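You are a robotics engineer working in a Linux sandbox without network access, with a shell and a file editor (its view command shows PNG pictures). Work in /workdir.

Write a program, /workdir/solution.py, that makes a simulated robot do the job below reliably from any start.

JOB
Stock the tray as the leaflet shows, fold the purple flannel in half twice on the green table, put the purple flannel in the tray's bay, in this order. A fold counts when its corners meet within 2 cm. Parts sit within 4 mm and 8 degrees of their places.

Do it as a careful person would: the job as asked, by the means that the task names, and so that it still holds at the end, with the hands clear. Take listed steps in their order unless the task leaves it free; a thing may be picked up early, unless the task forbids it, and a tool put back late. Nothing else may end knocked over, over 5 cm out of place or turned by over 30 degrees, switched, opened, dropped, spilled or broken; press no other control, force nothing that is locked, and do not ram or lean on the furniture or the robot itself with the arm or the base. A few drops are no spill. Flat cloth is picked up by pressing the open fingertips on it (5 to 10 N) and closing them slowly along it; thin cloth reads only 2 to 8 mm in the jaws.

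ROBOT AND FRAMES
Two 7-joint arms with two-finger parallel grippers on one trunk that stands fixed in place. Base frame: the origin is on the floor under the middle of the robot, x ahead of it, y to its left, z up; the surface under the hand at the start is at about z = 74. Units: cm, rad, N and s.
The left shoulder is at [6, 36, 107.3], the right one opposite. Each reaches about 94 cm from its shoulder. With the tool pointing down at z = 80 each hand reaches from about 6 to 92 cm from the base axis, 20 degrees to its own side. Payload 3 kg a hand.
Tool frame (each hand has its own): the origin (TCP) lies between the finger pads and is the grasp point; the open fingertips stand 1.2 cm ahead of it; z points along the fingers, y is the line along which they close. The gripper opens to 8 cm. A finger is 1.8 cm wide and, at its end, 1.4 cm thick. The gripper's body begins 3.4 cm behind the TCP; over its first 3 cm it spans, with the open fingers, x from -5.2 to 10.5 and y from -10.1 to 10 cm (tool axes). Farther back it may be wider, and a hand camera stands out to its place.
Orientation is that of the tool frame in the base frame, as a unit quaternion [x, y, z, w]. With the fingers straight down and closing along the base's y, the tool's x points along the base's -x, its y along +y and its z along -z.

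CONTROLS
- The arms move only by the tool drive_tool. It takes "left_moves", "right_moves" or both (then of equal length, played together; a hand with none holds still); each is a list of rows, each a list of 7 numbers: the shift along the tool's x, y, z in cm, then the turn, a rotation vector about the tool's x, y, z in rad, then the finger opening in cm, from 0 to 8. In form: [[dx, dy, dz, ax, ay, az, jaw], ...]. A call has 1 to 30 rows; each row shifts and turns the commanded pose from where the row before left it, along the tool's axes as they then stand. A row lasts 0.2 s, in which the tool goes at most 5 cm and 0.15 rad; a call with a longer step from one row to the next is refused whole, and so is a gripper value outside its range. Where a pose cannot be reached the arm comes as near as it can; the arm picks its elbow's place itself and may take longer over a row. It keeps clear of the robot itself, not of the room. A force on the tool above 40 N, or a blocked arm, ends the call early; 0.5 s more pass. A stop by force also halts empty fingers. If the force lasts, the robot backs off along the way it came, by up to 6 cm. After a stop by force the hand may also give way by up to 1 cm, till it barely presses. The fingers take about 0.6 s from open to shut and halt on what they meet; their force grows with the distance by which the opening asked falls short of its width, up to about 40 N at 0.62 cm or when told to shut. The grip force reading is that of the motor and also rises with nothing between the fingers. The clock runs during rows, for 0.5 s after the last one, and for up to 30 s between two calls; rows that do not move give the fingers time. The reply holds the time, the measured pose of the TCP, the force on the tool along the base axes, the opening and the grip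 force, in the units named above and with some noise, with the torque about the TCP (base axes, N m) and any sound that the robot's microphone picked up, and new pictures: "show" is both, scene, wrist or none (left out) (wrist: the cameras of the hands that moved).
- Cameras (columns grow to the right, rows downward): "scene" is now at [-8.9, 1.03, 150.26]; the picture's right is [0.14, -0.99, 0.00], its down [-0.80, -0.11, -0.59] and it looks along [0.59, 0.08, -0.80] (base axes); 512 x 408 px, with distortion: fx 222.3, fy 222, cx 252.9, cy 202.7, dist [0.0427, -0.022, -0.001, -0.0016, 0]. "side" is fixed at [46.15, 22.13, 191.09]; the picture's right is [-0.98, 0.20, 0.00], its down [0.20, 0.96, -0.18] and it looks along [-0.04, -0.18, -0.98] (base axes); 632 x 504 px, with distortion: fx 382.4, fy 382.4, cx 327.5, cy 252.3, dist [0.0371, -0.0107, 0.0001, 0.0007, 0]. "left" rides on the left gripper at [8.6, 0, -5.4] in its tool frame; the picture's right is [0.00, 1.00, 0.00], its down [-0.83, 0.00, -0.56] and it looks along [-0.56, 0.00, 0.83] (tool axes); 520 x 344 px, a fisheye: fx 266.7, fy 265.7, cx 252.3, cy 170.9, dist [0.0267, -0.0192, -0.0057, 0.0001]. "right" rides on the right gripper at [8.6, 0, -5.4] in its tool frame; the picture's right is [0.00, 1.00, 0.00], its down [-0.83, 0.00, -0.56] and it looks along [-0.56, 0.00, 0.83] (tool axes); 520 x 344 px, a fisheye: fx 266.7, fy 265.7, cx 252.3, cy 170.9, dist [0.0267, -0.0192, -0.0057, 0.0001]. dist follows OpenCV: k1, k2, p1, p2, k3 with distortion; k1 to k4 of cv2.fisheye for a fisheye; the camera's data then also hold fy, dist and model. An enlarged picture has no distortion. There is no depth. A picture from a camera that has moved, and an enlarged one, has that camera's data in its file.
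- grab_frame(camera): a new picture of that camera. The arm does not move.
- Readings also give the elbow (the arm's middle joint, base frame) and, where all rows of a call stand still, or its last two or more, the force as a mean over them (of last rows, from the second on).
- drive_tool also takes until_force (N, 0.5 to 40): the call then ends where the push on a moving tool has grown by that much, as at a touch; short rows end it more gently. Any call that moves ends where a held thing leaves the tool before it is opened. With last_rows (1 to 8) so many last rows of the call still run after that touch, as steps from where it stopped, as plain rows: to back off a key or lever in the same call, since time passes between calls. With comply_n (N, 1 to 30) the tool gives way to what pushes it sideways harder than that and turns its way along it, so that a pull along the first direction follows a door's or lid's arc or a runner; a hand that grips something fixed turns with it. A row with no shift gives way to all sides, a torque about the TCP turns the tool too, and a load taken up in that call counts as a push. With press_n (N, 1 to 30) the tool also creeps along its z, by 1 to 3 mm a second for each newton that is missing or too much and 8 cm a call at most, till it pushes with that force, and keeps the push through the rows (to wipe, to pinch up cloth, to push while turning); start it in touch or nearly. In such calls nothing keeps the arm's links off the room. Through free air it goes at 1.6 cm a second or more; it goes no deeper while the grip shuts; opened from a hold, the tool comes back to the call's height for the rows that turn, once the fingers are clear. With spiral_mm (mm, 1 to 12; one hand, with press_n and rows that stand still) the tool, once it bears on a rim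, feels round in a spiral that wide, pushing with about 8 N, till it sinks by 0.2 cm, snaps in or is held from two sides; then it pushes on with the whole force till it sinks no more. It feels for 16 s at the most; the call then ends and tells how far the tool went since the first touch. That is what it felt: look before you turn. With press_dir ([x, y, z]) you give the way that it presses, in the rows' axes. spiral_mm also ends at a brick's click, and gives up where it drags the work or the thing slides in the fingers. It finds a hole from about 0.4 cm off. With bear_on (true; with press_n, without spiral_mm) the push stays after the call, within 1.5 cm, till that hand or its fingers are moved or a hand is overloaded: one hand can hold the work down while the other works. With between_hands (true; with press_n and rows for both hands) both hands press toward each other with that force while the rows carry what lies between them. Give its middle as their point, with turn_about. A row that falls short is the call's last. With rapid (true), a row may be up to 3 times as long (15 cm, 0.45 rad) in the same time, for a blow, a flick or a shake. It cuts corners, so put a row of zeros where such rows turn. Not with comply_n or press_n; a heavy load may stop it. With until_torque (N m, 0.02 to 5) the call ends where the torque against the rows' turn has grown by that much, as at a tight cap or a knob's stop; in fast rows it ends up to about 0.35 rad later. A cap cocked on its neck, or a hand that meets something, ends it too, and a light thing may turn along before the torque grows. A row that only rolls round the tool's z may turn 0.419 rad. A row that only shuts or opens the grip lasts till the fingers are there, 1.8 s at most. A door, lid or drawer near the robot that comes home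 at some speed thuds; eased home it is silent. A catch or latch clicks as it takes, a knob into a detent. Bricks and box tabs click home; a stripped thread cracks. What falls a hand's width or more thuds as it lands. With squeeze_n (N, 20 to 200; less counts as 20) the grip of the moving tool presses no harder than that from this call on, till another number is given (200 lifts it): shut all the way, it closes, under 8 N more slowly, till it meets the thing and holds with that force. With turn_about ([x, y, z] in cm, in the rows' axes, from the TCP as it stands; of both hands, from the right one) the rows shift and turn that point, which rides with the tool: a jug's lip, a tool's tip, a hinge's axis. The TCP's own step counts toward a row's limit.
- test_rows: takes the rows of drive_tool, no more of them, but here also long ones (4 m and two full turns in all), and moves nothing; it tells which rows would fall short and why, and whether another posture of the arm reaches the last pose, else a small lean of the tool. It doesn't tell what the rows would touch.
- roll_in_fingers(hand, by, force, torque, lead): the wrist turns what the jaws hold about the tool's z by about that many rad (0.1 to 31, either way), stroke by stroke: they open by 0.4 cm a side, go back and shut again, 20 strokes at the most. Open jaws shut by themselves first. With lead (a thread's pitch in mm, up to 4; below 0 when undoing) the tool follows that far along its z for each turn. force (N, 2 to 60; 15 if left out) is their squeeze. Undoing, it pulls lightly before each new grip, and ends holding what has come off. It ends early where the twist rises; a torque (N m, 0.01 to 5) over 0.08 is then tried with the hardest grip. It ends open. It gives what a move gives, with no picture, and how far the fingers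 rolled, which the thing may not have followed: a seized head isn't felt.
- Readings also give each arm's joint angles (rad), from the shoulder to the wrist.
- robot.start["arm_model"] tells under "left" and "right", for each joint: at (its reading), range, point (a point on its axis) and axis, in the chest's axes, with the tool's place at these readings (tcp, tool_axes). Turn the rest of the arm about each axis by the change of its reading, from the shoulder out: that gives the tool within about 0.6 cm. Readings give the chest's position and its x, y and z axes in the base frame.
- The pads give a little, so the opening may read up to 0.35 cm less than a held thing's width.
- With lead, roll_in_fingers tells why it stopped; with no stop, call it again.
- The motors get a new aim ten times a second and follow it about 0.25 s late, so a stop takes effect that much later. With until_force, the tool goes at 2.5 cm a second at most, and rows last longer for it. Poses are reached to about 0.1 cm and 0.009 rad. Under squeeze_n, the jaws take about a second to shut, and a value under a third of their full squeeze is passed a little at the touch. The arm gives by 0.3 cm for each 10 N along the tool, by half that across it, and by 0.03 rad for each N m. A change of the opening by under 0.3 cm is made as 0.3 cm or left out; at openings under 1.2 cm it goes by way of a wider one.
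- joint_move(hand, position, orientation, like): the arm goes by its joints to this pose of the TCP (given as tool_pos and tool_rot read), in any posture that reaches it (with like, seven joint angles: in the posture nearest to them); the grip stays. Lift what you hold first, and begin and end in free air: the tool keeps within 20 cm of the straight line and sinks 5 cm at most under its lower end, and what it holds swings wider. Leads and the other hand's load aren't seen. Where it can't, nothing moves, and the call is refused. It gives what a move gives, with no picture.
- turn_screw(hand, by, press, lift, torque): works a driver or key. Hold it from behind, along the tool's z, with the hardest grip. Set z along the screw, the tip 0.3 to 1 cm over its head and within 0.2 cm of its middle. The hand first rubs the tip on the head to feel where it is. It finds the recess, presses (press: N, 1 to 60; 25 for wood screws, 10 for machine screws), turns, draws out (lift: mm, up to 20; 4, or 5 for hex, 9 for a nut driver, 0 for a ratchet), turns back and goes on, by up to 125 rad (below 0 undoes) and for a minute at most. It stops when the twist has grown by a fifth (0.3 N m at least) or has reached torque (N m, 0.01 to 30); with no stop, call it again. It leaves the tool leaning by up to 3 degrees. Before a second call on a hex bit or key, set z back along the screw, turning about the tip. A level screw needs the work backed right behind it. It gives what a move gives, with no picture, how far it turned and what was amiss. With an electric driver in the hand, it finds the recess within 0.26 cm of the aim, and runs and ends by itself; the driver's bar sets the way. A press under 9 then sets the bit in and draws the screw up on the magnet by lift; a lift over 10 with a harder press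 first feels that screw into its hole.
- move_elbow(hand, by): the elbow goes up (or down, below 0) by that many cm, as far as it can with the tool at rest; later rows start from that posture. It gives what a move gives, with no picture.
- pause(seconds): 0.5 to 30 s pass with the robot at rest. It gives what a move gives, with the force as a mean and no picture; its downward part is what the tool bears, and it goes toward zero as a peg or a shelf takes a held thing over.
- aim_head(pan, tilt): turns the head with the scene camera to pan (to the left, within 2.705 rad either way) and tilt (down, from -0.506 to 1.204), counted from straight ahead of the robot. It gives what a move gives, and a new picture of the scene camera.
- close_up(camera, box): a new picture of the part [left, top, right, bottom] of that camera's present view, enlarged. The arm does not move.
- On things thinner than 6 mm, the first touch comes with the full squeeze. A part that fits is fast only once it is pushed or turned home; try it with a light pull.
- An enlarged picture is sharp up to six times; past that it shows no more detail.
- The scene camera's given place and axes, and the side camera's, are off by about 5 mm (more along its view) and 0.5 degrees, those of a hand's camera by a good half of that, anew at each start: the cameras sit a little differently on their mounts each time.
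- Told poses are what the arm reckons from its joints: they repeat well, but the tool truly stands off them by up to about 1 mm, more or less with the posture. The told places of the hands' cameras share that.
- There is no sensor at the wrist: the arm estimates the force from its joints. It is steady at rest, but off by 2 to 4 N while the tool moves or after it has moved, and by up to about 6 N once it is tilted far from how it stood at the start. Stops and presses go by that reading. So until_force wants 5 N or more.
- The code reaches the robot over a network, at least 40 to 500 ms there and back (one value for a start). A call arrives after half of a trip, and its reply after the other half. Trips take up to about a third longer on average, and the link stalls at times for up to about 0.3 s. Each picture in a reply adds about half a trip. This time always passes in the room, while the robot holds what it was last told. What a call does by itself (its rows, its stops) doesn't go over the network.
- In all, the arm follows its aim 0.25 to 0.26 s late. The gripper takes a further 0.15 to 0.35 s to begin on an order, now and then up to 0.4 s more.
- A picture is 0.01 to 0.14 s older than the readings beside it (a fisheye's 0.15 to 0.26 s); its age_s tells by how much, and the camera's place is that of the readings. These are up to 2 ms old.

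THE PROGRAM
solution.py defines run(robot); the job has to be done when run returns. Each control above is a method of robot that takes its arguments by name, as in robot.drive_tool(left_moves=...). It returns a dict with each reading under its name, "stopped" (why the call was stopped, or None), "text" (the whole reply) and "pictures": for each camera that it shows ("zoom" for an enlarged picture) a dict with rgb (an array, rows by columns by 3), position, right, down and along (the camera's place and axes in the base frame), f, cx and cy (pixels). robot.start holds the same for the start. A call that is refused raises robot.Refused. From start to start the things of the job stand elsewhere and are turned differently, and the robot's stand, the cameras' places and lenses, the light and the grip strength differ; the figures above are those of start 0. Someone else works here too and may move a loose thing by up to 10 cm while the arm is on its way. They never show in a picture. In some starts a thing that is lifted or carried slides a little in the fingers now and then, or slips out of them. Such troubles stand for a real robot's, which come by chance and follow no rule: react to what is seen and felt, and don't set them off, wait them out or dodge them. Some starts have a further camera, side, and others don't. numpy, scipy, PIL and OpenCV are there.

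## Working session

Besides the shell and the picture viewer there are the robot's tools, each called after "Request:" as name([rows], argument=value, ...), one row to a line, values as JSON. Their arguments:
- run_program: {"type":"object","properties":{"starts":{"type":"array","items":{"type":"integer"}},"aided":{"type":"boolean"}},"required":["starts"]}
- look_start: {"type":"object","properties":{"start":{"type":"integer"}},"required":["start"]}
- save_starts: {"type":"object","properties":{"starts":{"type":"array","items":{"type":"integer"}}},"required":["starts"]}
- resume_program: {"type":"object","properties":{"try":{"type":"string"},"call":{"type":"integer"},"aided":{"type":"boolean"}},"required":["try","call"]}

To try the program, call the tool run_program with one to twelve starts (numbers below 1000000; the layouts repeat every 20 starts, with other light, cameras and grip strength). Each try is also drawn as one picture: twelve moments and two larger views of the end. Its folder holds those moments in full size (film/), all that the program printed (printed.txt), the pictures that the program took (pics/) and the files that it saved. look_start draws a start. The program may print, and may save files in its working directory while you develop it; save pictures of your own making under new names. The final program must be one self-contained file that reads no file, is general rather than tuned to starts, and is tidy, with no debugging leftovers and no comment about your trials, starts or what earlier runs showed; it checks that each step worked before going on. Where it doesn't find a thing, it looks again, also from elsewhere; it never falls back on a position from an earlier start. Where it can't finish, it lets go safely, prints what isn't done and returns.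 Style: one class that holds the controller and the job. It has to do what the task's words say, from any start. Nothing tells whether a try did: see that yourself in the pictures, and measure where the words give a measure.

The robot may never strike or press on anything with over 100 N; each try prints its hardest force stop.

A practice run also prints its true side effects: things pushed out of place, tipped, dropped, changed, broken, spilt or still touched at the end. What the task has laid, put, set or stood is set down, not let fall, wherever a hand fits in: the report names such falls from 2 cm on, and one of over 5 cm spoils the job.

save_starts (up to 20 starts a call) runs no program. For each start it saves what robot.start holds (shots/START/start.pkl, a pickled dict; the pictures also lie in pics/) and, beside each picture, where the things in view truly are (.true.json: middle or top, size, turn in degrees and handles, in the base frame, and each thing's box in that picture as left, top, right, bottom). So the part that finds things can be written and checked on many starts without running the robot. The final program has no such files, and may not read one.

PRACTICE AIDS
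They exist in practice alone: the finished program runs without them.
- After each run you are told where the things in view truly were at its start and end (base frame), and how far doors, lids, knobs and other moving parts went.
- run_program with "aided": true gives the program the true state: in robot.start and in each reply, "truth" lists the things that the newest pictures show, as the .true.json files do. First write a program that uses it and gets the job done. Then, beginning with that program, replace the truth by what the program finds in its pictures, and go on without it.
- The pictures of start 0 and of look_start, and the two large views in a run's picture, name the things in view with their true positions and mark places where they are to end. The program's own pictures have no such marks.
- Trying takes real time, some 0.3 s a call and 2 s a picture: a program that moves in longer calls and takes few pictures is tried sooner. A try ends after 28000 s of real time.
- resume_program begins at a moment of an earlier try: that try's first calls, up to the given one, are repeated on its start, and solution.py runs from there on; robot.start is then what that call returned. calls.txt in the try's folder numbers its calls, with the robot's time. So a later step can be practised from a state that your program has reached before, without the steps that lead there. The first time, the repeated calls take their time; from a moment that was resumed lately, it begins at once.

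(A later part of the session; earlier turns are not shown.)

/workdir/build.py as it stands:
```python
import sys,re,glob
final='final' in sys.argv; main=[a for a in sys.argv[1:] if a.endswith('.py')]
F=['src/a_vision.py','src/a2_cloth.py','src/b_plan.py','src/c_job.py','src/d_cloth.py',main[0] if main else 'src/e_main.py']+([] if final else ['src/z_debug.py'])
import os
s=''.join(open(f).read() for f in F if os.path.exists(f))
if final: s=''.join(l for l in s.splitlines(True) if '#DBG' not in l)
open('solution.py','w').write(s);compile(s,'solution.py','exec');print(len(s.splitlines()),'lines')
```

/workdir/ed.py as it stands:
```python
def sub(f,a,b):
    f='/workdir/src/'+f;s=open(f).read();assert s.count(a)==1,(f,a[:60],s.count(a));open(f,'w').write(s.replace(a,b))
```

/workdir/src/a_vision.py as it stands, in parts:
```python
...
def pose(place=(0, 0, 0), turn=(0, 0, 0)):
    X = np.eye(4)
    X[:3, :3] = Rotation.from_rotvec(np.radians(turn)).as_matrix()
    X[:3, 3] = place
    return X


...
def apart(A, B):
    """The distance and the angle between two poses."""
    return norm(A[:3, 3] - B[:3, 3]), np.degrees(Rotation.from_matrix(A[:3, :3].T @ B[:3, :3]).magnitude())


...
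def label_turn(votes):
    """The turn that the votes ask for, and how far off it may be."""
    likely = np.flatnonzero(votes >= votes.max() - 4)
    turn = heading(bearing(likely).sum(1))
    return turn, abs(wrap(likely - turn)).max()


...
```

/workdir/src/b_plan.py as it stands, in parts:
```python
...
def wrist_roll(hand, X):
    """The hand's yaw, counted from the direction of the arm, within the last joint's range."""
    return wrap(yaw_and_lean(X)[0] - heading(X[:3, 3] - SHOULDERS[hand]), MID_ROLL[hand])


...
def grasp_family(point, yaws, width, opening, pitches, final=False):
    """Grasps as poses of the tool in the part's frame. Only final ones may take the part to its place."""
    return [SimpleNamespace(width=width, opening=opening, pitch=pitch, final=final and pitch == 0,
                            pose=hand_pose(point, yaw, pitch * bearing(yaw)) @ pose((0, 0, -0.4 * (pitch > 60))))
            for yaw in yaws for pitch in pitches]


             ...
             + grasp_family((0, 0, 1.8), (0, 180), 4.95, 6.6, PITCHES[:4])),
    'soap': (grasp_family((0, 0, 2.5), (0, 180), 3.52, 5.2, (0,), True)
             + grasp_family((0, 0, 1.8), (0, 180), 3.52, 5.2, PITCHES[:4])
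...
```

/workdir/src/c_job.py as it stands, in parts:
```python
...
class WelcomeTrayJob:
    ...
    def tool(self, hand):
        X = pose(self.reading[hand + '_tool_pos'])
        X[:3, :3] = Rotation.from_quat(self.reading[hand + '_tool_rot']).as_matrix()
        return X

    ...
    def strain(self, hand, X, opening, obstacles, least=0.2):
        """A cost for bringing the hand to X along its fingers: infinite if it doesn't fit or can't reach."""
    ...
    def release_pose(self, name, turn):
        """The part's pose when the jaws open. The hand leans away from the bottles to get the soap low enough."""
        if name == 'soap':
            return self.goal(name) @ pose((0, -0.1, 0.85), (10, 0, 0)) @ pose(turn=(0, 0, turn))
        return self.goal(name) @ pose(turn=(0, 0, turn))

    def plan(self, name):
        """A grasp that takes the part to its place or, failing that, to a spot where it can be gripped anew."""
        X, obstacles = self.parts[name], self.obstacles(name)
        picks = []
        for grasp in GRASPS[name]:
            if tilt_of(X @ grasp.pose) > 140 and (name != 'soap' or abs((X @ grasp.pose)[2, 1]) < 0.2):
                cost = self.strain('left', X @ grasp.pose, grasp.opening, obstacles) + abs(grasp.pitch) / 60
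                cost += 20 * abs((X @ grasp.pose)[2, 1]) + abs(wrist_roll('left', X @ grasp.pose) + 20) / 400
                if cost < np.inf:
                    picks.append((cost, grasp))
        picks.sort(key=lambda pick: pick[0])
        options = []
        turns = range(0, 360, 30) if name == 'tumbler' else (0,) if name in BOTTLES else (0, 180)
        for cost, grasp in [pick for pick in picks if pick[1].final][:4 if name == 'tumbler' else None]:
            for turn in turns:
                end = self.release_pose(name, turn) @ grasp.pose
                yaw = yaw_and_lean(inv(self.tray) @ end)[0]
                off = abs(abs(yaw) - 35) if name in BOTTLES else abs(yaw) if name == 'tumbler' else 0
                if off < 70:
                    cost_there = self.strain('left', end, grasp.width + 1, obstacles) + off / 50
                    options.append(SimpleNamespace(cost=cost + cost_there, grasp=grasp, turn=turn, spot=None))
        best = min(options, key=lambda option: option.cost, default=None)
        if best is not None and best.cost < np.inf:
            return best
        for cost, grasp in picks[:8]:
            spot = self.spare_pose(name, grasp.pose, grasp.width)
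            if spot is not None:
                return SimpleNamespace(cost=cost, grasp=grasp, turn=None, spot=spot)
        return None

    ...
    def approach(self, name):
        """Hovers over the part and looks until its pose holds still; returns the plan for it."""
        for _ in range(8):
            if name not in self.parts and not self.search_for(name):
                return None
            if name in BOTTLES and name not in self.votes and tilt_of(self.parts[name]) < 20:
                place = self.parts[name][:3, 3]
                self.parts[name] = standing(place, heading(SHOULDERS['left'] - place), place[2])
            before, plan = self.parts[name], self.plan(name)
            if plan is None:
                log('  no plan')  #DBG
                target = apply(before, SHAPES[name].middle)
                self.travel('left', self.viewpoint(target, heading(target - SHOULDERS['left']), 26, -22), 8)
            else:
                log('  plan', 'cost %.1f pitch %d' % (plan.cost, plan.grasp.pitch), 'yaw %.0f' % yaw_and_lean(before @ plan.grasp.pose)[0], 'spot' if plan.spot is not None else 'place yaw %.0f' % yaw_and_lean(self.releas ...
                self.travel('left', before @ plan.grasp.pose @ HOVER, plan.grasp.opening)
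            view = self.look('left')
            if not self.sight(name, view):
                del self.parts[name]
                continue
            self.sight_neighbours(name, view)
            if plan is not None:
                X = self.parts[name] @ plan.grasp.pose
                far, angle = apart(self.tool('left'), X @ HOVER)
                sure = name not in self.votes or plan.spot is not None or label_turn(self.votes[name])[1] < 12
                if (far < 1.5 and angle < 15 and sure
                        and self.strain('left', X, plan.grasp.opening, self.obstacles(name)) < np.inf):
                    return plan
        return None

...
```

```bash
cd /workdir; sed -n '/^soap/,$p' runs/020_start20/log.txt | cut -c1-150 | head -60; ls runs/020_start25 | head -20; ls runs/020_start25/pics | wc -l; grep -n "" runs/020_start25/calls.txt | sed -n '200,260p' | cut -c1-120
```

```text
soap t 316.6
  plan cost 2.7 pitch 0 yaw -60 place yaw -0
  sight soap 0.79 E[ 0.1  -0.12  0.  ] y-0 t0/0
  held 0.70 0.94 0.78 dev [-0.23 -0.03  0.09][0. 0. 0.] E[ 0.2  -0.28 -0.12] y-0 t0/0
  grip 3.5 40.9
  held 0.79 0.78 0.74 dev [-0.22  0.05  0.05][-0.  0.  0.] E[ 0.21  0.06 -0.07] y0 t10/10
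  tray 0.96 E[0.08 0.15 0.  ] y0 t0/0
  down (0, 0) above 0.07 [-4.2, -1.7, 0.1]
  tray 0.84 E[0.11 0.12 0.  ] y0 t0/0
  sight soap 0.87 E[ 0.11 -0.01  0.  ] y1 t0/0
  check [-0.16 -0.22 -0.5 ] turn -0.7
soap t 337.3
  no plan
  sight soap 0.99 E[0.05 0.03 0.  ] y1 t0/0
  no plan
  sight soap 0.99 E[0.07 0.03 0.  ] y0 t0/0
  no plan
  sight soap 0.99 E[0.04 0.04 0.  ] y0 t0/0
  no plan
  sight soap 0.99 E[0.05 0.03 0.  ] y0 t0/0
  no plan
  sight soap 0.99 E[0.05 0.03 0.  ] y1 t0/0
  no plan
  sight soap 0.99 E[0.06 0.02 0.  ] y0 t0/0
  no plan
  sight soap 0.99 E[0.05 0.04 0.  ] y0 t0/0
  no plan
  sight soap 0.99 E[0.06 0.02 0.  ] y0 t0/0
soap t 353.0
  no plan
  sight soap 0.98 E[0.05 0.02 0.  ] y1 t0/0
  no plan
  sight soap 0.99 E[0.07 0.02 0.  ] y1 t0/0
  no plan
  sight soap 0.99 E[0.06 0.03 0.  ] y1 t0/0
  no plan
  sight soap 0.98 E[0.05 0.02 0.  ] y1 t0/0
  no plan
  sight soap 0.99 E[0.04 0.03 0.  ] y0 t0/0
  no plan
  sight soap 0.99 E[0.05 0.04 0.  ] y0 t0/0
  no plan
  sight soap 0.99 E[0.05 0.02 0.  ] y0 t0/0
  no plan
  sight soap 0.99 E[0.05 0.01 0.  ] y0 t0/0
soap t 368.1
  no plan
  sight soap 0.99 E[0.06 0.02 0.  ] y1 t0/0
  no plan
  sight soap 0.99 E[0.07 0.01 0.  ] y0 t0/0
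  no plan
  sight soap 0.98 E[0.04 0.03 0.  ] y0 t0/0
  no plan
  sight soap 0.98 E[0.06 0.03 0.  ] y0 t0/0
  no plan
  sight soap 0.98 E[0.06 0.02 0.  ] y1 t0/0
  no plan
  sight soap 0.99 E[0.06 0.01 0.  ] y0 t0/0
  no plan
  sight soap 0.99 E[0.06 0.01 0.  ] y0 t0/0
calls.txt
d001.pkl
d002.pkl
d003.pkl
d004.pkl
d005.pkl
d006.pkl
d007.pkl
d008.pkl
d009.pkl
d010.pkl
d011.pkl
d012.pkl
d013.pkl
d014.pkl
d015.pkl
d016.pkl
d017.pkl
d018.pkl
d019.pkl
286
200:200 347.0 s grab_frame
201:201 349.3 s drive_tool
202:202 351.6 s drive_tool
203:203 351.9 s grab_frame
204:204 353.4 s drive_tool
205:205 355.3 s drive_tool
206:206 356.8 s drive_tool
207:207 358.8 s drive_tool
208:208 359.0 s grab_frame
209:209 361.1 s drive_tool
210:210 361.4 s grab_frame
211:211 362.6 s drive_tool
212:212 365.7 s drive_tool
213:213 365.9 s grab_frame
214:214 368.2 s drive_tool
215:215 370.6 s drive_tool
216:216 370.8 s grab_frame
217:217 372.4 s drive_tool
218:218 374.1 s drive_tool
219:219 375.6 s drive_tool
220:220 377.3 s drive_tool
221:221 377.6 s grab_frame
222:222 379.8 s drive_tool
223:223 380.0 s grab_frame
224:224 381.2 s drive_tool
225:225 384.4 s drive_tool
226:226 384.6 s grab_frame
227:227 386.9 s drive_tool
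228:228 389.2 s drive_tool
229:229 389.5 s grab_frame
230:230 391.0 s drive_tool
231:231 393.0 s drive_tool
232:232 394.3 s drive_tool
233:233 396.0 s drive_tool
234:234 396.2 s grab_frame
235:235 400.1 s drive_tool
236:236 400.3 s grab_frame
237:237 401.8 s drive_tool
238:238 405.0 s drive_tool
239:239 405.2 s grab_frame
240:240 407.4 s drive_tool
241:241 408.8 s drive_tool
242:242 410.3 s drive_tool
243:243 412.2 s drive_tool
244:244 412.4 s grab_frame
245:245 415.5 s drive_tool
246:246 415.8 s grab_frame
247:247 419.8 s drive_tool
248:248 420.1 s grab_frame
249:249 422.9 s drive_tool
250:250 423.1 s grab_frame
251:251 425.9 s drive_tool
252:252 426.1 s grab_frame
253:253 433.6 s drive_tool
254:254 435.3 s drive_tool
255:255 436.5 s aim_head
256:256 436.9 s grab_frame
257:257 437.6 s close_up
258:258 438.0 s close_up
259:259 438.5 s close_up
260:260 443.6 s drive_tool
```

```bash
cd /workdir; cat e11.py; ls v | head -50; ls runs/020_start25/pics | head -8
```

```text
def run(robot):
    s=Dev(robot)
    s.go(left=([40,45,104],DOWN,8),right=([35,-65,112],DOWN,8),show='both')
    tc=np.array(s.T['welcome tray']['centre'])*[1,1,0]
    def tr(n,tag):
        t=s.T[n];c=np.array(t['centre']);log('   ',tag,'t',s.r['t'],s.r['stopped'],'rel tool',s.rot('left').inv().apply(c-s.pos('left')),'rel tray',c-tc,'yaw',t['yaw'],'tilt',t['tilt'],'gap',s.r['left_finger_gap'],s.r['left_grip_force'],'F',s.r['left_ft_force'])
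    cur=[0]
    def to(p,yaw,j=None,ln=0,**kw):
        p0=s.pos('left');y0=cur[0];cur[0]=yaw
        s.go(left=[(p0+(np.array(p)-p0)*k/2,lean(ori(y0+(yaw-y0)*k/2),(0,1),ln*k/2),j) for k in(1,2)],hold=1,**kw)
    jobs=[('little yellow bottle',(-8.1,15.1),0),('little black bottle',(-2.7,15.1),.1),('little pink bottle',(2.7,15.1),.2),('little green bottle',(8.1,15.1),.3),('blue tumbler',(5.2,8.1),.1),('soap dish',(-5,8.12),0),('guest soap',(-5,8.12),0)]
    for n,h,e in jobs:
        log(n);c=np.array(s.T[n]['centre']);az=ang(c[:2]-[6,36])
        for k in range(3):
            c=np.array(s.T[n]['centre']);y=s.T[n]['yaw'];az=ang(c[:2]-[6,36])
            if 'bottle' in n: yaw=wrap(y+90,az-45);yp=0;g=P(c,79.3);op=4.2;off=np.zeros(2)
            if 'bottle' in n and abs(yaw-az+45)>150: d=-40*np.sign(yaw-az+45);yaw+=d;yp=d
            if 'tumbler' in n: yaw=az;yp=0;g=P(c,80.6);op=7;off=np.zeros(2)
            if 'dish' in n: yaw=wrap(y,az-45,180);yp=90;g=P(c[:2]+ori(yaw).apply([0,3.56,0])[:2],76.15);op=2.4;off=np.array([-3.56,0])
            if n=='guest soap': yaw=wrap(y+90,az-20,180);yp=0;g=P(c,76.5);op=5.5;off=np.zeros(2)
            to(P(g,92),yaw,op,show='wrist')
            if np.linalg.norm(np.array(s.T[n]['centre'])-c)<.15: break
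            log('   MOVED',c,s.T[n]['centre'])
        s.go(left=(g,),step=2,hold=1);s.go(left=(g,None,0),hold=1,show='wrist');tr(n,'shut')
        s.go(left=(P(g,g[2]+10),),step=3,show='wrist');tr(n,'lift')
        if s.r['stopped']: continue
        t=np.array(h)+tc[:2]+off+[e*.7,e*.7];z=g[2]+.6
        ln=10 if n=='guest soap' else 0
        to(P(t,g[2]+10),yp,ln=ln,show='wrist');tr(n,'over')
        if s.r['stopped']: s.go(left=(None,None,8),hold=5,show='both');tr(n,'lost');continue
        if ln: t=t+[0,-.2];z=78.4
        s.go(left=(P(t,z+2.2),),step=2,hold=1,show='wrist');tr(n,'near')
        s.go(left=(P(t,z),),step=.4,until_force=6,show='wrist');tr(n,'down')
        if s.pos('left')[2]>z+.5 and not ln:
            s.take(robot.drive_tool(left_moves=[[0]*7]*3,press_n=8,spiral_mm=4,show='wrist'));tr(n,'spiral');log(s.r['text'][:200])
        s.go(left=(None,None,op-.5),hold=1);s.go(left=(P(s.pos('left'),92),),show='wrist');tr(n,'END')
    to([40,60,104],0,show='both')
a.png
a1.png
a2.png
b.png
scene_0.png
scene_12.png
scene_16.png
scene_4.png
scene_8.png
side_0.png
side_12.png
side_16.png
side_4.png
side_8.png
000_left.json
000_left.png
000_right.json
000_right.png
000_scene.json
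000_scene.png
000_side.json
000_side.png
```

```bash
cd /workdir; ls runs/020_start25/pics | sed -n '9,24p'; ls runs/020_start25/film; ls runs/020_start25/*.png
```

```text
004_scene.json
004_scene.png
005_scene.json
005_scene.png
006_zoom.json
006_zoom.png
009_left.json
009_left.png
011_left.json
011_left.png
014_left.json
014_left.png
016_left.json
016_left.png
019_scene.json
019_scene.png
00_0s.png
01_29s.png
02_55s.png
03_89s.png
04_131s.png
05_189s.png
06_235s.png
07_330s.png
08_437s.png
09_473s.png
10_559s.png
11_589s.png
runs/020_start25/film.png
```

View /workdir/runs/020_start25/pics/006_zoom.png

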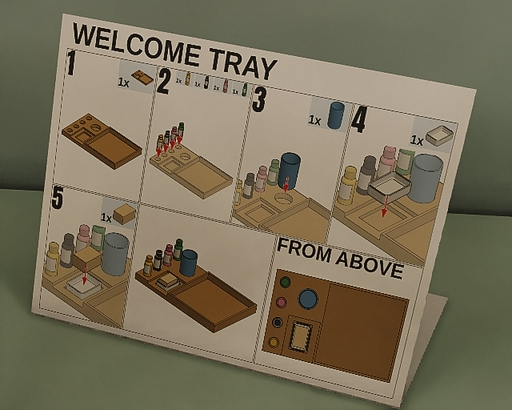

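View /workdir/runs/020_start25/film.png

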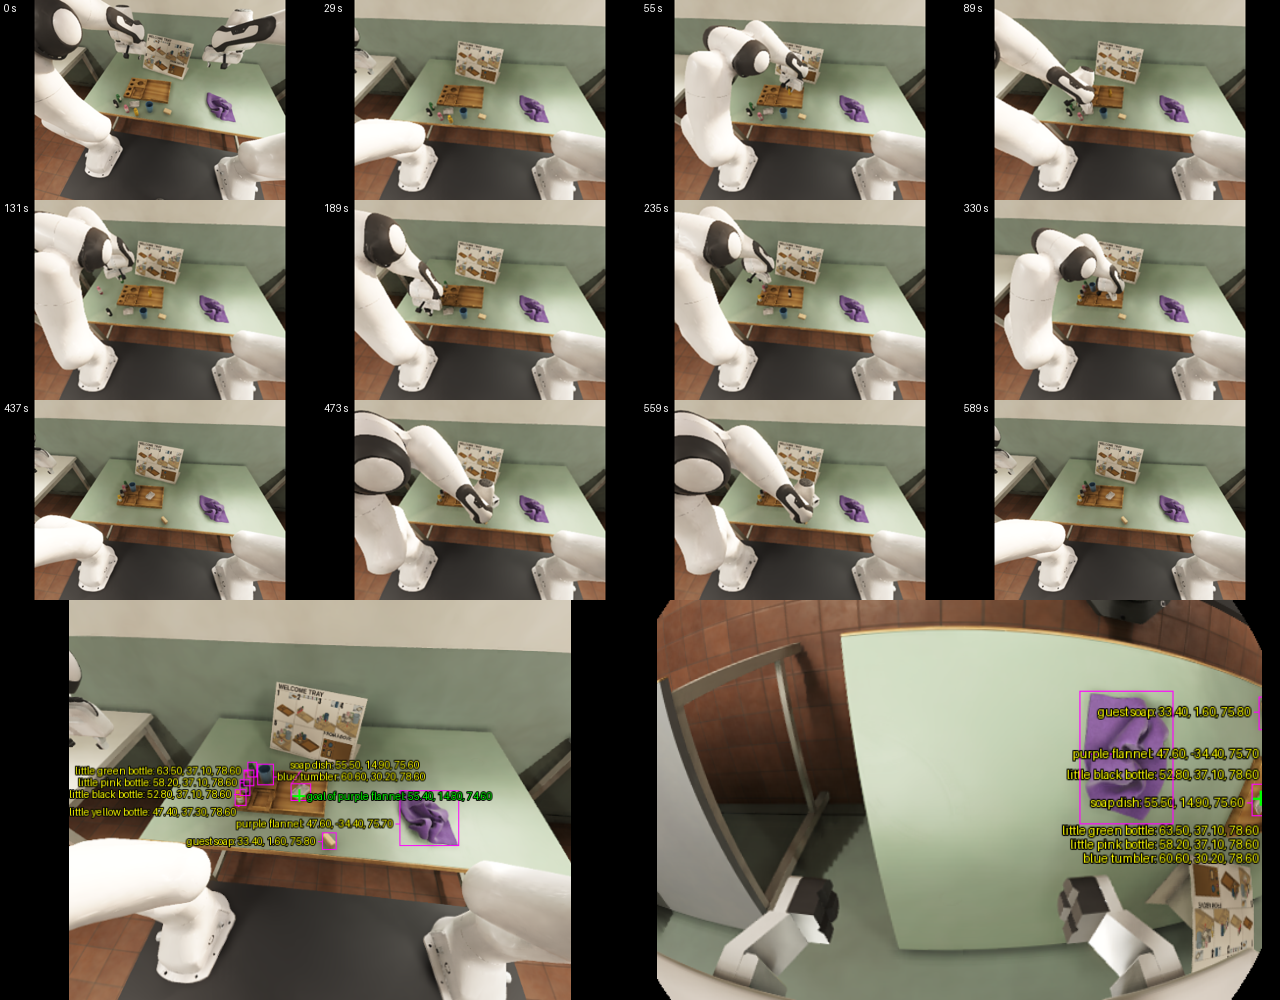

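```bash
cd /workdir; grep -E "held|STOP|LOST|^[a-z]+ t" runs/020_start25/log.txt | cut -c1-130 | head -30; cat runs/020_start25/printed.txt | head; ls runs/020_start25 | grep -v pkl
```

```text
survey tumbler 0.85 E[ 0.27 -0.12  0.  ] y0 t0/0
yellow t 30.7
  held 0.81 0.83 0.57 dev [ 0.1   0.03 -0.06][-0. -1.  1.] E[0.01 0.02 0.09] y0 t1/0
  held 0.80 0.78 0.82 dev [ 0.12 -0.04 -0.11][-0. -1.  0.] E[-0.06 -0.04  0.11] y1 t1/0
black t 62.0
pink t 84.6
  held 0.74 0.78 0.69 dev [ 0.12 -0.02 -0.02][ 0. -1. -1.] E[-0.01 -0.01  0.13] y1 t1/0
  held 0.73 0.89 0.49 dev [ 0.2  -0.07 -0.02][ 0. -1. -0.] E[-0.03 -0.14  0.2 ] y1 t1/0
green t 106.1
  held 0.77 0.76 0.76 dev [ 0.01  0.03 -0.17][-0. -0. -0.] E[0.08 0.02 0.14] y0 t0/0
  held 0.67 0.79 0.53 dev [-0.19 -0.12  0.13][-0. -1.  1.] E[ 0.18  0.12 -0.16] y-1 t1/1
yellow t 141.9
  held 0.64 0.83 0.56 dev [ 0.18  0.02 -0.2 ][-0. -0. -1.] E[-0.    0.03  0.2 ] y1 t0/0
  held 0.63 0.87 0.69 dev [ 0.22 -0.04 -0.24][-0. -1.  0.] E[-0.08 -0.13  0.22] y0 t1/0
black t 175.8
  held 0.77 0.60 0.43 dev [ 0.13 -0.09  0.02][ 0. -0. -1.] E[ 0.08 -0.08 -0.02] y13 t1/0
  held 0.74 0.67 0.48 dev [0.09 0.   0.02][-0.  0.  1.] E[ 0.1  -0.04  0.02] y12 t1/1
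pink t 199.8
  held 0.70 0.80 0.82 dev [ 0.21 -0.02 -0.14][ 0. -1. -2.] E[-0.02 -0.05  0.21] y1 t1/0
  held 0.69 0.91 0.60 dev [ 0.23 -0.02 -0.25][-0. -1. -2.] E[-0.08 -0.03  0.27] y1 t1/0
black t 235.1
  held 0.65 0.76 0.75 dev [ 0.   -0.03 -0.11][ 0.  0. -1.] E[-0.01 -0.02  0.17] y-1 t0/0
  held 0.62 0.80 0.59 dev [ 0.11 -0.02 -0.18][ 0. -0. -1.] E[-0.01 -0.01  0.19] y-0 t0/1
tumbler t 260.4
  held 0.88 0.81 0.81 dev [-0.04 -0.04  0.01][-0. -1.  1.] E[ 0.11 -0.16  0.02] y0 t0/0
  held 0.85 0.72 0.73 dev [-0.02 -0.03  0.01][ 0. -0. -1.] E[ 0.06 -0.12 -0.01] y0 t0/0
dish t 282.7
  held 0.66 0.69 0.61 dev [ 0.02 -0.01  0.  ][0. 0. 0.] E[ 0.1  -0.08 -0.03] y1 t0/0
  STOP stopped in row 4 (left hand): the held thing left the tool; the commanded pose is now the measured one
  LOST 0.0
Not in its place in the tray: dish
Not in its place in the tray: soap
calls.txt
film
film.png
log.txt
pics
printed.txt
solution.py
```

```bash
cd /workdir; cat > p1.py <<'EOF'
from ed import sub
sub('c_job.py',"self.strain('left', end, grasp.width + 1, obstacles) + off / 50","min(self.strain('left', end, grasp.width + 1, obstacles, 0.1), np.inf) + off / 50")
sub('c_job.py',"min(self.strain('left', end, grasp.width + 1, obstacles, 0.1), np.inf)","self.strain('left', end, grasp.width + 1, obstacles, 0.1)")
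sub('c_job.py',"""                cost += 20 * abs((X @ grasp.pose)[2, 1]) + abs(wrist_roll('left', X @ grasp.pose) + 20) / 400
""","""                cost += 20 * abs((X @ grasp.pose)[2, 1]) + abs(wrist_roll('left', X @ grasp.pose) + 20) / 400
                cost += min(apart(self.tool('left'), X @ grasp.pose)[1], 30) / 150
""")
sub('c_job.py',"""        for _ in range(8):
            if name not in self.parts and""","""        for attempt in range(8):
            if name not in self.parts and""")
sub('c_job.py',"""                sure = name not in self.votes or plan.spot is not None or label_turn(self.votes[name])[1] < 12
""","""                sure = name not in self.votes or attempt > 3 or label_turn(self.votes[name])[1] < 12
                if plan.spot is not None and attempt == 0:
                    continue
""")
sub('b_plan.py',"grasp_family((0, 0, 2.5), (0, 180), 3.52, 5.2, (0,), True)","grasp_family((0, 0, 2.2), (0, 180), 3.52, 5.2, (0,), True)")
sub('c_job.py',"pose((0, -0.1, 0.85), (10, 0, 0))","pose((0, -0.05, 1.15), (10, 0, 0))")
EOF
python3 p1.py; python3 build.py
```

```text
1165 lines
```

Request:
run_program(starts=[26,27,28,29,30,31,32,33], aided=true)

```text
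start 26: the program ran to its end; ended at 0 s after 1 calls; force stops 0; side effects: none; picture: runs/021_start26/film.png
truly, at the start (base frame, cm): little green bottle middle [43.8, 15.6, 78.0], turned 133.0 degrees; little pink bottle middle [43.4, 50.2, 78.0], turned -17.0 degrees; little black bottle middle [45.4, 57.9, 78.0], turned 121.0 degrees; little yellow bottle middle [42.5, 38.5, 78.0], turned -16.0 degrees; blue tumbler middle [39.0, 27.2, 78.0], turned -111.0 degrees; soap dish middle [52.8, 7.6, 75.0], turned -112.0 degrees; guest soap middle [41.6, 1.8, 75.2], turned -121.0 degrees; purple flannel middle [54.8, -29.4, 75.6], its own corners [[49.4, -26.8, 74.3], [51.0, -42.8, 74.4], [57.0, -39.6, 74.3], [64.0, -19.9, 74.3]], 39% lying open; green table top [73.4, 5.0, 74.0], turned -90.0 degrees; tray's bay top [60.4, 24.8, 74.6], turned -90.0 degrees; welcome tray middle [60.4, 32.0, 75.4], turned -90.0 degrees
truly, at the end (base frame, cm): little green bottle middle [43.8, 15.6, 78.0], turned 133.0 degrees; little pink bottle middle [43.4, 50.2, 78.0], turned -17.0 degrees; little black bottle middle [45.4, 57.9, 78.0], turned 121.0 degrees; little yellow bottle middle [42.5, 38.5, 78.0], turned -16.0 degrees; blue tumbler middle [39.0, 27.2, 78.0], turned -111.0 degrees; soap dish middle [52.8, 7.6, 75.0], turned -112.0 degrees; guest soap middle [41.6, 1.8, 75.2], turned -121.0 degrees; purple flannel middle [54.8, -29.4, 75.6], its own corners [[49.4, -26.8, 74.3], [51.0, -42.8, 74.4], [57.0, -39.6, 74.3], [64.0, -19.9, 74.3]], 39% lying open; green table top [73.4, 5.0, 74.0], turned -90.0 degrees; tray's bay top [60.4, 24.8, 74.6], turned -90.0 degrees; welcome tray middle [60.4, 32.0, 75.4], turned -90.0 degrees
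EXC

start 27: the program ran to its end; ended at 21 s after 10 calls; force stops 0; side effects: none; picture: runs/021_start27/film.png
truly, at the start (base frame, cm): little green bottle middle [35.4, 39.3, 78.0], turned 28.0 degrees; little pink bottle middle [41.4, 25.4, 78.0], turned 18.0 degrees; little black bottle middle [40.9, 16.5, 78.0], turned -74.0 degrees; little yellow bottle middle [42.7, 30.8, 78.0], turned 151.0 degrees; blue tumbler middle [40.9, 8.7, 78.0], turned -91.0 degrees; soap dish middle [44.1, 39.2, 75.0], turned 12.0 degrees; guest soap middle [51.8, -0.3, 75.2], turned -179.0 degrees; purple flannel middle [57.9, -29.1, 75.8], its own corners [[55.1, -24.2, 74.3], [47.0, -37.5, 74.4], [53.2, -37.9, 77.8], [71.0, -26.7, 74.3]], 37% lying open; green table top [73.4, 0.0, 74.0], turned -90.0 degrees; tray's bay top [60.4, 19.9, 74.6], turned -90.0 degrees; welcome tray middle [60.4, 27.0, 75.4], turned -90.0 degrees; leaflet middle [96.8, 25.1, 87.3], turned -103.0 degrees
truly, at the end (base frame, cm): little green bottle middle [35.4, 39.3, 78.0], turned 28.0 degrees; little pink bottle middle [41.4, 25.4, 78.0], turned 18.0 degrees; little black bottle middle [40.9, 16.5, 78.0], turned -74.0 degrees; little yellow bottle middle [42.7, 30.8, 78.0], turned 151.0 degrees; blue tumbler middle [40.9, 8.7, 78.0], turned -91.0 degrees; soap dish middle [44.1, 39.2, 75.0], turned 12.0 degrees; guest soap middle [51.8, -0.3, 75.2], turned -179.0 degrees; purple flannel middle [57.9, -29.1, 75.8], its own corners [[55.1, -24.2, 74.3], [47.0, -37.5, 74.4], [53.2, -37.9, 77.8], [71.0, -26.7, 74.3]], 37% lying open; green table top [73.4, 0.0, 74.0], turned -90.0 degrees; tray's bay top [60.4, 19.9, 74.6], turned -90.0 degrees
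EXC

start 28: the program ran to its end; ended at 0 s after 1 calls; force stops 0; side effects: none; picture: runs/021_start28/film.png
truly, at the start (base frame, cm): little green bottle middle [46.2, 22.8, 78.0], turned -93.0 degrees; little pink bottle middle [41.4, 25.8, 78.0], turned -86.0 degrees; little black bottle middle [46.0, 35.7, 78.0], turned 0.0 degrees; little yellow bottle middle [43.6, 0.6, 78.0], turned -10.0 degrees; blue tumbler middle [41.8, 10.5, 78.0], turned -17.0 degrees; soap dish middle [45.1, -9.2, 75.0], turned -90.0 degrees; guest soap middle [50.9, -24.7, 75.2], turned -153.0 degrees; purple flannel middle [53.4, -37.8, 75.6], its own corners [[51.1, -32.6, 74.3], [41.1, -44.6, 74.4], [47.4, -44.0, 74.9], [66.2, -37.4, 74.4]], 37% lying open; green table top [73.4, -10.0, 74.0], turned -90.0 degrees; tray's bay top [60.4, 9.8, 74.6], turned -90.0 degrees; welcome tray middle [60.4, 17.0, 75.4], turned -90.0 degrees; leaflet middle [91.5, 24.9, 87.3], turned -85.0 degrees
truly, at the end (base frame, cm): little green bottle middle [46.2, 22.8, 78.0], turned -93.0 degrees; little pink bottle middle [41.4, 25.8, 78.0], turned -86.0 degrees; little black bottle middle [46.0, 35.7, 78.0], turned 0.0 degrees; little yellow bottle middle [43.6, 0.6, 78.0], turned -10.0 degrees; blue tumbler middle [41.8, 10.5, 78.0], turned -17.0 degrees; soap dish middle [45.1, -9.2, 75.0], turned -90.0 degrees; guest soap middle [50.9, -24.7, 75.2], turned -153.0 degrees; purple flannel middle [53.4, -37.8, 75.6], its own corners [[51.1, -32.6, 74.3], [41.1, -44.6, 74.4], [47.4, -44.0, 74.9], [66.2, -37.4, 74.4]], 37% lying open; green table top [73.4, -10.0, 74.0], turned -90.0 degrees; tray's bay top [60.4, 9.8, 74.6], turned -90.0 degrees; welcome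 tray middle [60.4, 17.0, 75.4], turned -90.0 degrees; leaflet middle [91.5, 24.9, 87.3], turned -85.0 degrees
EXC

start 29: the program ran to its end; ended at 1212 s after 616 calls; force stops 0; side effects: none; picture: runs/021_start29/film.png
truly, at the start (base frame, cm): little green bottle middle [55.3, 47.6, 78.0], turned 177.0 degrees; little pink bottle middle [49.8, 19.7, 78.0], turned -100.0 degrees; little black bottle middle [45.7, 12.4, 78.0], turned -35.0 degrees; little yellow bottle middle [42.7, 39.4, 78.0], turned -11.0 degrees; blue tumbler middle [45.2, 30.8, 78.0], turned 169.0 degrees; soap dish middle [46.4, 1.0, 75.0], turned 106.0 degrees; guest soap middle [48.4, -9.3, 75.2], turned 105.0 degrees; purple flannel middle [62.0, -33.9, 75.8], its own corners [[58.8, -29.4, 74.3], [51.1, -43.1, 74.4], [58.0, -41.6, 77.9], [75.5, -30.3, 74.3]], 38% lying open; green table top [78.4, -5.0, 74.0], turned -90.0 degrees; tray's bay top [65.4, 14.8, 74.6], turned -90.0 degrees; welcome tray middle [65.4, 22.0, 75.4], turned -90.0 degrees
truly, at the end (base frame, cm): little green bottle middle [73.5, 37.2, 78.6], turned -91.0 degrees; little pink bottle middle [68.1, 37.1, 78.6], turned -90.0 degrees; little black bottle middle [62.7, 37.2, 78.6], turned -93.0 degrees; little yellow bottle middle [57.4, 37.1, 78.6], turned -90.0 degrees; blue tumbler middle [70.6, 30.3, 78.6], turned 75.0 degrees; soap dish middle [60.4, 30.1, 75.6], turned -89.0 degrees; guest soap middle [48.4, -9.3, 75.2], turned 105.0 degrees; purple flannel middle [62.0, -33.9, 75.8], its own corners [[58.8, -29.4, 74.3], [51.1, -43.1, 74.4], [58.0, -41.6, 77.9], [75.5, -30.3, 74.3]], 38% lying open; green table top [78.4, -5.0, 74.0], turned -90.0 degrees; tray's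 bay top [65.4, 14.8, 74.6], turned -90.0 degrees
Not in its place in the tray: dish
Not in its place in the tray: soap

start 30: the program ran to its end; ended at 0 s after 1 calls; force stops 0; side effects: none; picture: runs/021_start30/film.png
truly, at the start (base frame, cm): little green bottle middle [49.0, 60.7, 78.0], turned 80.0 degrees; little pink bottle middle [46.5, 55.5, 78.0], turned 176.0 degrees; little black bottle middle [42.5, 32.6, 78.0], turned -27.0 degrees; little yellow bottle middle [45.8, 42.8, 78.0], turned 30.0 degrees; blue tumbler middle [41.7, 23.0, 78.0], turned 93.0 degrees; soap dish middle [40.0, 11.6, 75.0], turned -92.0 degrees; guest soap middle [52.8, -13.4, 75.2], turned 47.0 degrees; purple flannel middle [62.4, -35.1, 75.8], its own corners [[58.3, -30.5, 74.3], [53.1, -46.2, 74.4], [62.0, -42.3, 75.1], [74.0, -28.7, 74.3]], 39% lying open; green table top [73.4, 0.0, 74.0], turned -90.0 degrees; tray's bay top [60.4, 19.8, 74.6], turned -90.0 degrees; welcome tray middle [60.4, 27.0, 75.4], turned -90.0 degrees
truly, at the end (base frame, cm): little green bottle middle [49.0, 60.7, 78.0], turned 80.0 degrees; little pink bottle middle [46.5, 55.5, 78.0], turned 176.0 degrees; little black bottle middle [42.5, 32.6, 78.0], turned -27.0 degrees; little yellow bottle middle [45.8, 42.8, 78.0], turned 30.0 degrees; blue tumbler middle [41.7, 23.0, 78.0], turned 93.0 degrees; soap dish middle [40.0, 11.6, 75.0], turned -92.0 degrees; guest soap middle [52.8, -13.4, 75.2], turned 47.0 degrees; purple flannel middle [62.4, -35.1, 75.8], its own corners [[58.3, -30.5, 74.3], [53.1, -46.2, 74.4], [62.0, -42.3, 75.1], [74.0, -28.7, 74.3]], 39% lying open; green table top [73.4, 0.0, 74.0], turned -90.0 degrees; tray's bay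 top [60.4, 19.8, 74.6], turned -90.0 degrees; welcome tray middle [60.4, 27.0, 75.4], turned -90.0 degrees
EXC

start 31: the program ran to its end; ended at 482 s after 335 calls; force stops 0; side effects: none; picture: runs/021_start31/film.png
truly, at the start (base frame, cm): little green bottle middle [44.8, 22.7, 78.0], turned 7.0 degrees; little pink bottle middle [49.2, 13.5, 78.0], turned -25.0 degrees; little black bottle middle [60.4, 38.5, 78.0], turned 171.0 degrees; little yellow bottle middle [46.2, 43.0, 78.0], turned -2.0 degrees; blue tumbler middle [48.2, 2.9, 78.0], turned -83.0 degrees; soap dish middle [50.8, -16.4, 75.0], turned -113.0 degrees; guest soap middle [62.7, -13.5, 75.2], turned -11.0 degrees; purple flannel middle [62.2, -43.1, 75.7], its own corners [[59.9, -38.1, 74.3], [50.5, -51.3, 74.4], [57.7, -52.2, 74.8], [75.0, -40.9, 74.3]], 38% lying open; green table top [78.4, -10.0, 74.0], turned -90.0 degrees; tray's bay top [65.4, 9.9, 74.6], turned -90.0 degrees; welcome tray middle [65.4, 17.0, 75.4], turned -90.0 degrees
truly, at the end (base frame, cm): little green bottle middle [73.6, 32.2, 78.6], turned -87.0 degrees; little pink bottle middle [68.1, 32.3, 78.6], turned -91.0 degrees; little black bottle middle [62.8, 32.2, 78.6], turned -90.0 degrees; little yellow bottle middle [57.3, 32.1, 78.6], turned -91.0 degrees; blue tumbler middle [70.6, 25.1, 78.6], turned -53.0 degrees; soap dish middle [60.5, 25.1, 75.6], turned 90.0 degrees; guest soap middle [60.3, 24.9, 76.3], turned 94.0 degrees; purple flannel middle [62.2, -43.1, 75.7], its own corners [[59.9, -38.1, 74.3], [50.5, -51.3, 74.4], [57.7, -52.2, 74.8], [75.0, -40.9, 74.3]], 38% lying open; green table top [78.4, -10.0, 74.0], turned -90.0 degrees; tray's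 bay top [65.4, 9.8, 74.6], turned -90.0 degrees
Not in its place in the tray: dish
Not in its place in the tray: soap

start 32: the program ran to its end; ended at 383 s after 211 calls; force stops 0; side effects: none; picture: runs/021_start32/film.png
truly, at the start (base frame, cm): little green bottle middle [41.5, 38.8, 78.0], turned 155.0 degrees; little pink bottle middle [41.8, 9.8, 78.0], turned -150.0 degrees; little black bottle middle [40.8, 0.4, 78.0], turned 94.0 degrees; little yellow bottle middle [52.8, 40.6, 78.0], turned 172.0 degrees; blue tumbler middle [43.2, 20.5, 78.0], turned -122.0 degrees; soap dish middle [39.8, -13.9, 75.0], turned -149.0 degrees; guest soap middle [49.6, -14.4, 75.2], turned 79.0 degrees; purple flannel middle [65.1, -36.4, 75.7], its own corners [[60.9, -32.4, 74.3], [57.9, -48.5, 74.4], [63.8, -46.1, 74.9], [75.4, -30.3, 74.4]], 37% lying open; green table top [73.4, -10.0, 74.0], turned -90.0 degrees; tray's bay top [60.4, 9.8, 74.6], turned -90.0 degrees; welcome tray middle [60.4, 17.0, 75.4], turned -90.0 degrees; leaflet middle [87.5, 9.4, 87.3], turned -88.0 degrees
truly, at the end (base frame, cm): little green bottle middle [68.6, 32.2, 78.6], turned -92.0 degrees; little pink bottle middle [63.2, 32.1, 78.6], turned -90.0 degrees; little black bottle middle [57.8, 32.3, 78.6], turned -90.0 degrees; little yellow bottle middle [52.3, 32.3, 78.6], turned -90.0 degrees; blue tumbler middle [65.6, 25.2, 78.6], turned 147.0 degrees; soap dish middle [55.4, 25.1, 75.6], turned 90.0 degrees; guest soap middle [55.4, 24.9, 76.3], turned 96.0 degrees; purple flannel middle [65.1, -36.4, 75.7], its own corners [[60.9, -32.4, 74.3], [57.9, -48.5, 74.4], [63.8, -46.1, 74.9], [75.4, -30.3, 74.4]], 37% lying open;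 green table top [73.4, -10.0, 74.0], turned -90.0 degrees; tray's bay top [60.4, 9.8, 74.6], turned -90.0 degrees
Not in its place in the tray: soap

start 33: the program ran to its end; ended at 0 s after 1 calls; force stops 0; side effects: none; picture: runs/021_start33/film.png
truly, at the start (base frame, cm): little green bottle middle [34.5, 20.2, 78.0], turned 48.0 degrees; little pink bottle middle [28.9, 37.5, 78.0], turned 54.0 degrees; little black bottle middle [33.5, 28.9, 78.0], turned 93.0 degrees; little yellow bottle middle [25.6, 12.7, 78.0], turned -107.0 degrees; blue tumbler middle [32.2, 12.6, 78.0], turned -75.0 degrees; soap dish middle [31.2, -0.2, 75.0], turned 92.0 degrees; guest soap middle [40.6, -8.3, 75.2], turned 162.0 degrees; purple flannel middle [49.8, -33.7, 75.6], its own corners [[46.6, -28.9, 74.3], [39.0, -42.8, 74.4], [45.6, -43.3, 74.6], [63.2, -29.9, 74.3]], 40% lying open; green table top [63.4, -5.0, 74.0], turned -90.0 degrees; tray's bay top [50.4, 14.9, 74.6], turned -90.0 degrees; welcome tray middle [50.4, 22.0, 75.4], turned -90.0 degrees; leaflet middle [83.4, 26.3, 87.3], turned -95.0 degrees
truly, at the end (base frame, cm): little green bottle middle [34.5, 20.2, 78.0], turned 48.0 degrees; little pink bottle middle [28.9, 37.5, 78.0], turned 54.0 degrees; little black bottle middle [33.5, 28.9, 78.0], turned 93.0 degrees; little yellow bottle middle [25.6, 12.7, 78.0], turned -107.0 degrees; blue tumbler middle [32.2, 12.6, 78.0], turned -75.0 degrees; soap dish middle [31.2, -0.2, 75.0], turned 92.0 degrees; guest soap middle [40.6, -8.3, 75.2], turned 162.0 degrees; purple flannel middle [49.8, -33.7, 75.6], its own corners [[46.6, -28.9, 74.3], [39.0, -42.8, 74.4], [45.6, -43.3, 74.6], [63.2, -29.9, 74.3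]], 40% lying open; green table top [63.4, -5.0, 74.0], turned -90.0 degrees; tray's bay top [50.4, 14.9, 74.6], turned -90.0 degrees; welcome tray middle [50.4, 22.0, 75.4], turned -90.0 degrees; leaflet middle [83.4, 26.3, 87.3], turned -95.0 degrees
EXC
```

```bash
cd /workdir; for k in 26 27 28 30 33; do echo == $k; tail -7 runs/021_start$k/log.txt | cut -c1-160; done; for k in 29 31 32; do echo == $k; sed -n '/^dish/,$p' runs/021_start$k/log.txt | cut -c1-130 | head -28; done
```

```text
== 26
           ~~~~~~~~~~~~^^
Refused: 8.02 is not a number from 0 to 8

== 27
  File "solution.py", line 1106, in stock_tray
    self.survey()
    ~~~~~~~~~~~^^
  File "solution.py", line 764, in survey
    raise LookupError('the tray or the leaflet was not found')
LookupError: the tray or the leaflet was not found

== 28
           ~~~~~~~~~~~~^^
Refused: 8.01 is not a number from 0 to 8

== 30
           ~~~~~~~~~~~~^^
Refused: 8.01 is not a number from 0 to 8

== 33
           ~~~~~~~~~~~~^^
Refused: 8.01 is not a number from 0 to 8

== 29
dish t 352.2
  plan cost 8.5 pitch 0 yaw -73 place yaw 90
  sight dish 0.72 E[-0.06 -0.03  0.  ] y0 t0/0
  held 0.63 0.64 0.64 dev [-0.14  0.05  0.01][0. 0. 0.] E[-0.   -0.16 -0.06] y-0 t0/0
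  grip 0.22 37.5
  held 0.56 0.70 0.53 dev [-0.09  0.03 -0.05][-0. -0.  0.] E[-0.    0.13  0.01] y-0 t0/0
  tray 0.70 E[-0.02  0.07  0.  ] y0 t0/0
  down (0, 0) above -0.01 [-1.0, -0.4, 0.1]
  tray 0.33 E[-1.01  9.33  0.  ] y12 t0/0
  sight dish 0.62 E[0.01 0.78 0.  ] y-1 t0/0
  check [0.08 0.72 0.  ] turn -0.7
dish t 379.7
  no plan
  sight dish 0.78 E[-0.28 -0.1   0.8 ] y0 t0/0
  plan cost 10.2 pitch 0 yaw 91 place yaw 90
  sight dish 0.82 E[ 0.01 -0.04  0.  ] y-0 t0/0
  no plan
  sight dish 0.95 E[-0.01 -0.06  0.  ] y-0 t0/0
  no plan
  sight dish 0.95 E[-0.02 -0.06  0.  ] y-0 t0/0
  no plan
  sight dish 0.95 E[-0.01 -0.07  0.  ] y-0 t0/0
  no plan
  sight dish 0.95 E[-0.01 -0.07  0.  ] y-0 t0/0
  no plan
  sight dish 0.95 E[-0.01 -0.07  0.  ] y-0 t0/0
  no plan
  sight dish 0.96 E[-0.02 -0.07  0.  ] y-0 t0/0
== 31
dish t 226.9
  plan cost 8.9 pitch 0 yaw -113 place yaw 90
  sight dish 0.80 E[-0.1  -0.07  0.  ] y-0 t0/0
  held 0.62 0.49 0.50 dev [-0.14 -0.17  0.12][ 0.  1. -0.] E[-0.26 -0.14 -0.15] y-0 t1/0
  grip 0.22 40.0
  held 0.58 0.77 0.77 dev [-0.1   0.08  0.11][-0.  1.  0.] E[-0.03  0.2  -0.03] y0 t1/0
  tray 0.80 E[-0.02  0.09  0.  ] y0 t0/0
  down (0, 0) above 0.84 [0.3, -0.9, 1.8]
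  held 0.62 0.77 0.79 dev [ 0.06 -0.02  0.  ][-0. -0.  0.] E[-0.03  0.14  0.02] y-0 t0/1
  tray 0.68 E[-0.    0.07  0.  ] y0 t0/0
  down (0, 0) above 0.85 [-1.3, -0.9, 1.7]
  down (0.13, 0) above 0.83 [-2.6, -1.3, 2.4]
  down (-0.13, 0) above 0.02 [-0.9, -2.1, 0.5]
  tray 0.35 E[ 1.2  11.43  0.  ] y23 t0/0
  sight dish 0.64 E[-0.12  0.83  0.  ] y-0 t0/0
  check [0.02 0.77 0.  ] turn -0.6
dish t 267.2
  no plan
  sight dish 0.72 E[-0.12  0.02  0.8 ] y1 t0/0
  plan cost 11.0 pitch 0 yaw 91 place yaw 90
  sight dish 0.82 E[-0.13  0.03  0.  ] y1 t0/0
  no plan
  sight dish 0.90 E[-0.08 -0.01  0.  ] y0 t0/0
  no plan
  sight dish 0.90 E[-0.09  0.01  0.  ] y0 t0/0
  no plan
  sight dish 0.91 E[-0.11  0.    0.  ] y0 t0/0
  no plan
== 32
dish t 202.8
  plan cost 8.8 pitch 0 yaw -149 place yaw 90
  sight dish 0.79 E[-0.02  0.08  0.  ] y0 t0/0
  held 0.65 0.71 0.56 dev [-0.14 -0.05  0.05][-0. -1. -0.] E[-0.19  0.06 -0.08] y0 t1/0
  grip 0.26 20.9
  held 0.74 0.75 0.76 dev [-0.21  0.04 -0.01][-0. -0.  0.] E[-0.05  0.24 -0.04] y-0 t0/0
  tray 0.77 E[0.03 0.16 0.  ] y0 t0/0
  down (0, 0) above 0.74 [0.7, 0.8, 1.3]
  held 0.77 0.75 0.72 dev [ 0.05  0.01 -0.03][-0. -0.  0.] E[-0.06  0.2   0.03] y0 t0/0
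  tray 0.63 E[0.01 0.15 0.  ] y0 t0/0
  down (0, 0) above 0.00 [0.7, -0.2, 2.0]
  tray 0.77 E[0.04 0.16 0.  ] y0 t0/0
  sight dish 0.83 E[-0.03  0.05  0.  ] y1 t0/0
  check [-0.02 -0.1   0.  ] turn 0.3
soap t 239.7
  plan cost 2.9 pitch 0 yaw -9 place yaw 0
  sight soap 0.76 E[0.08 0.05 0.  ] y0 t0/0
  held 0.86 0.84 0.61 dev [-0.12 -0.03  0.14][ 0.  0. -0.] E[ 0.11  0.06 -0.16] y1 t0/0
  grip 3.55 21.2
  held 0.84 0.83 0.87 dev [-0.19  0.03  0.07][-0.  1.  0.] E[ 0.19  0.11 -0.04] y0 t10/10
  tray 0.13 E[10.11  3.73  0.  ] y19 t0/0
  down (0, 0) above -0.04 [1.6, 0.3, 0.8]
  tray 0.78 E[0.04 0.12 0.  ] y0 t0/0
  sight soap 0.79 E[0.54 0.13 0.  ] y0 t0/0
  check [ 0.55 -0.19  0.  ] turn 6.0
soap t 265.5
  no plan
  sight soap 0.99 E[-0.12  0.12  0.  ] y-0 t0/0
```

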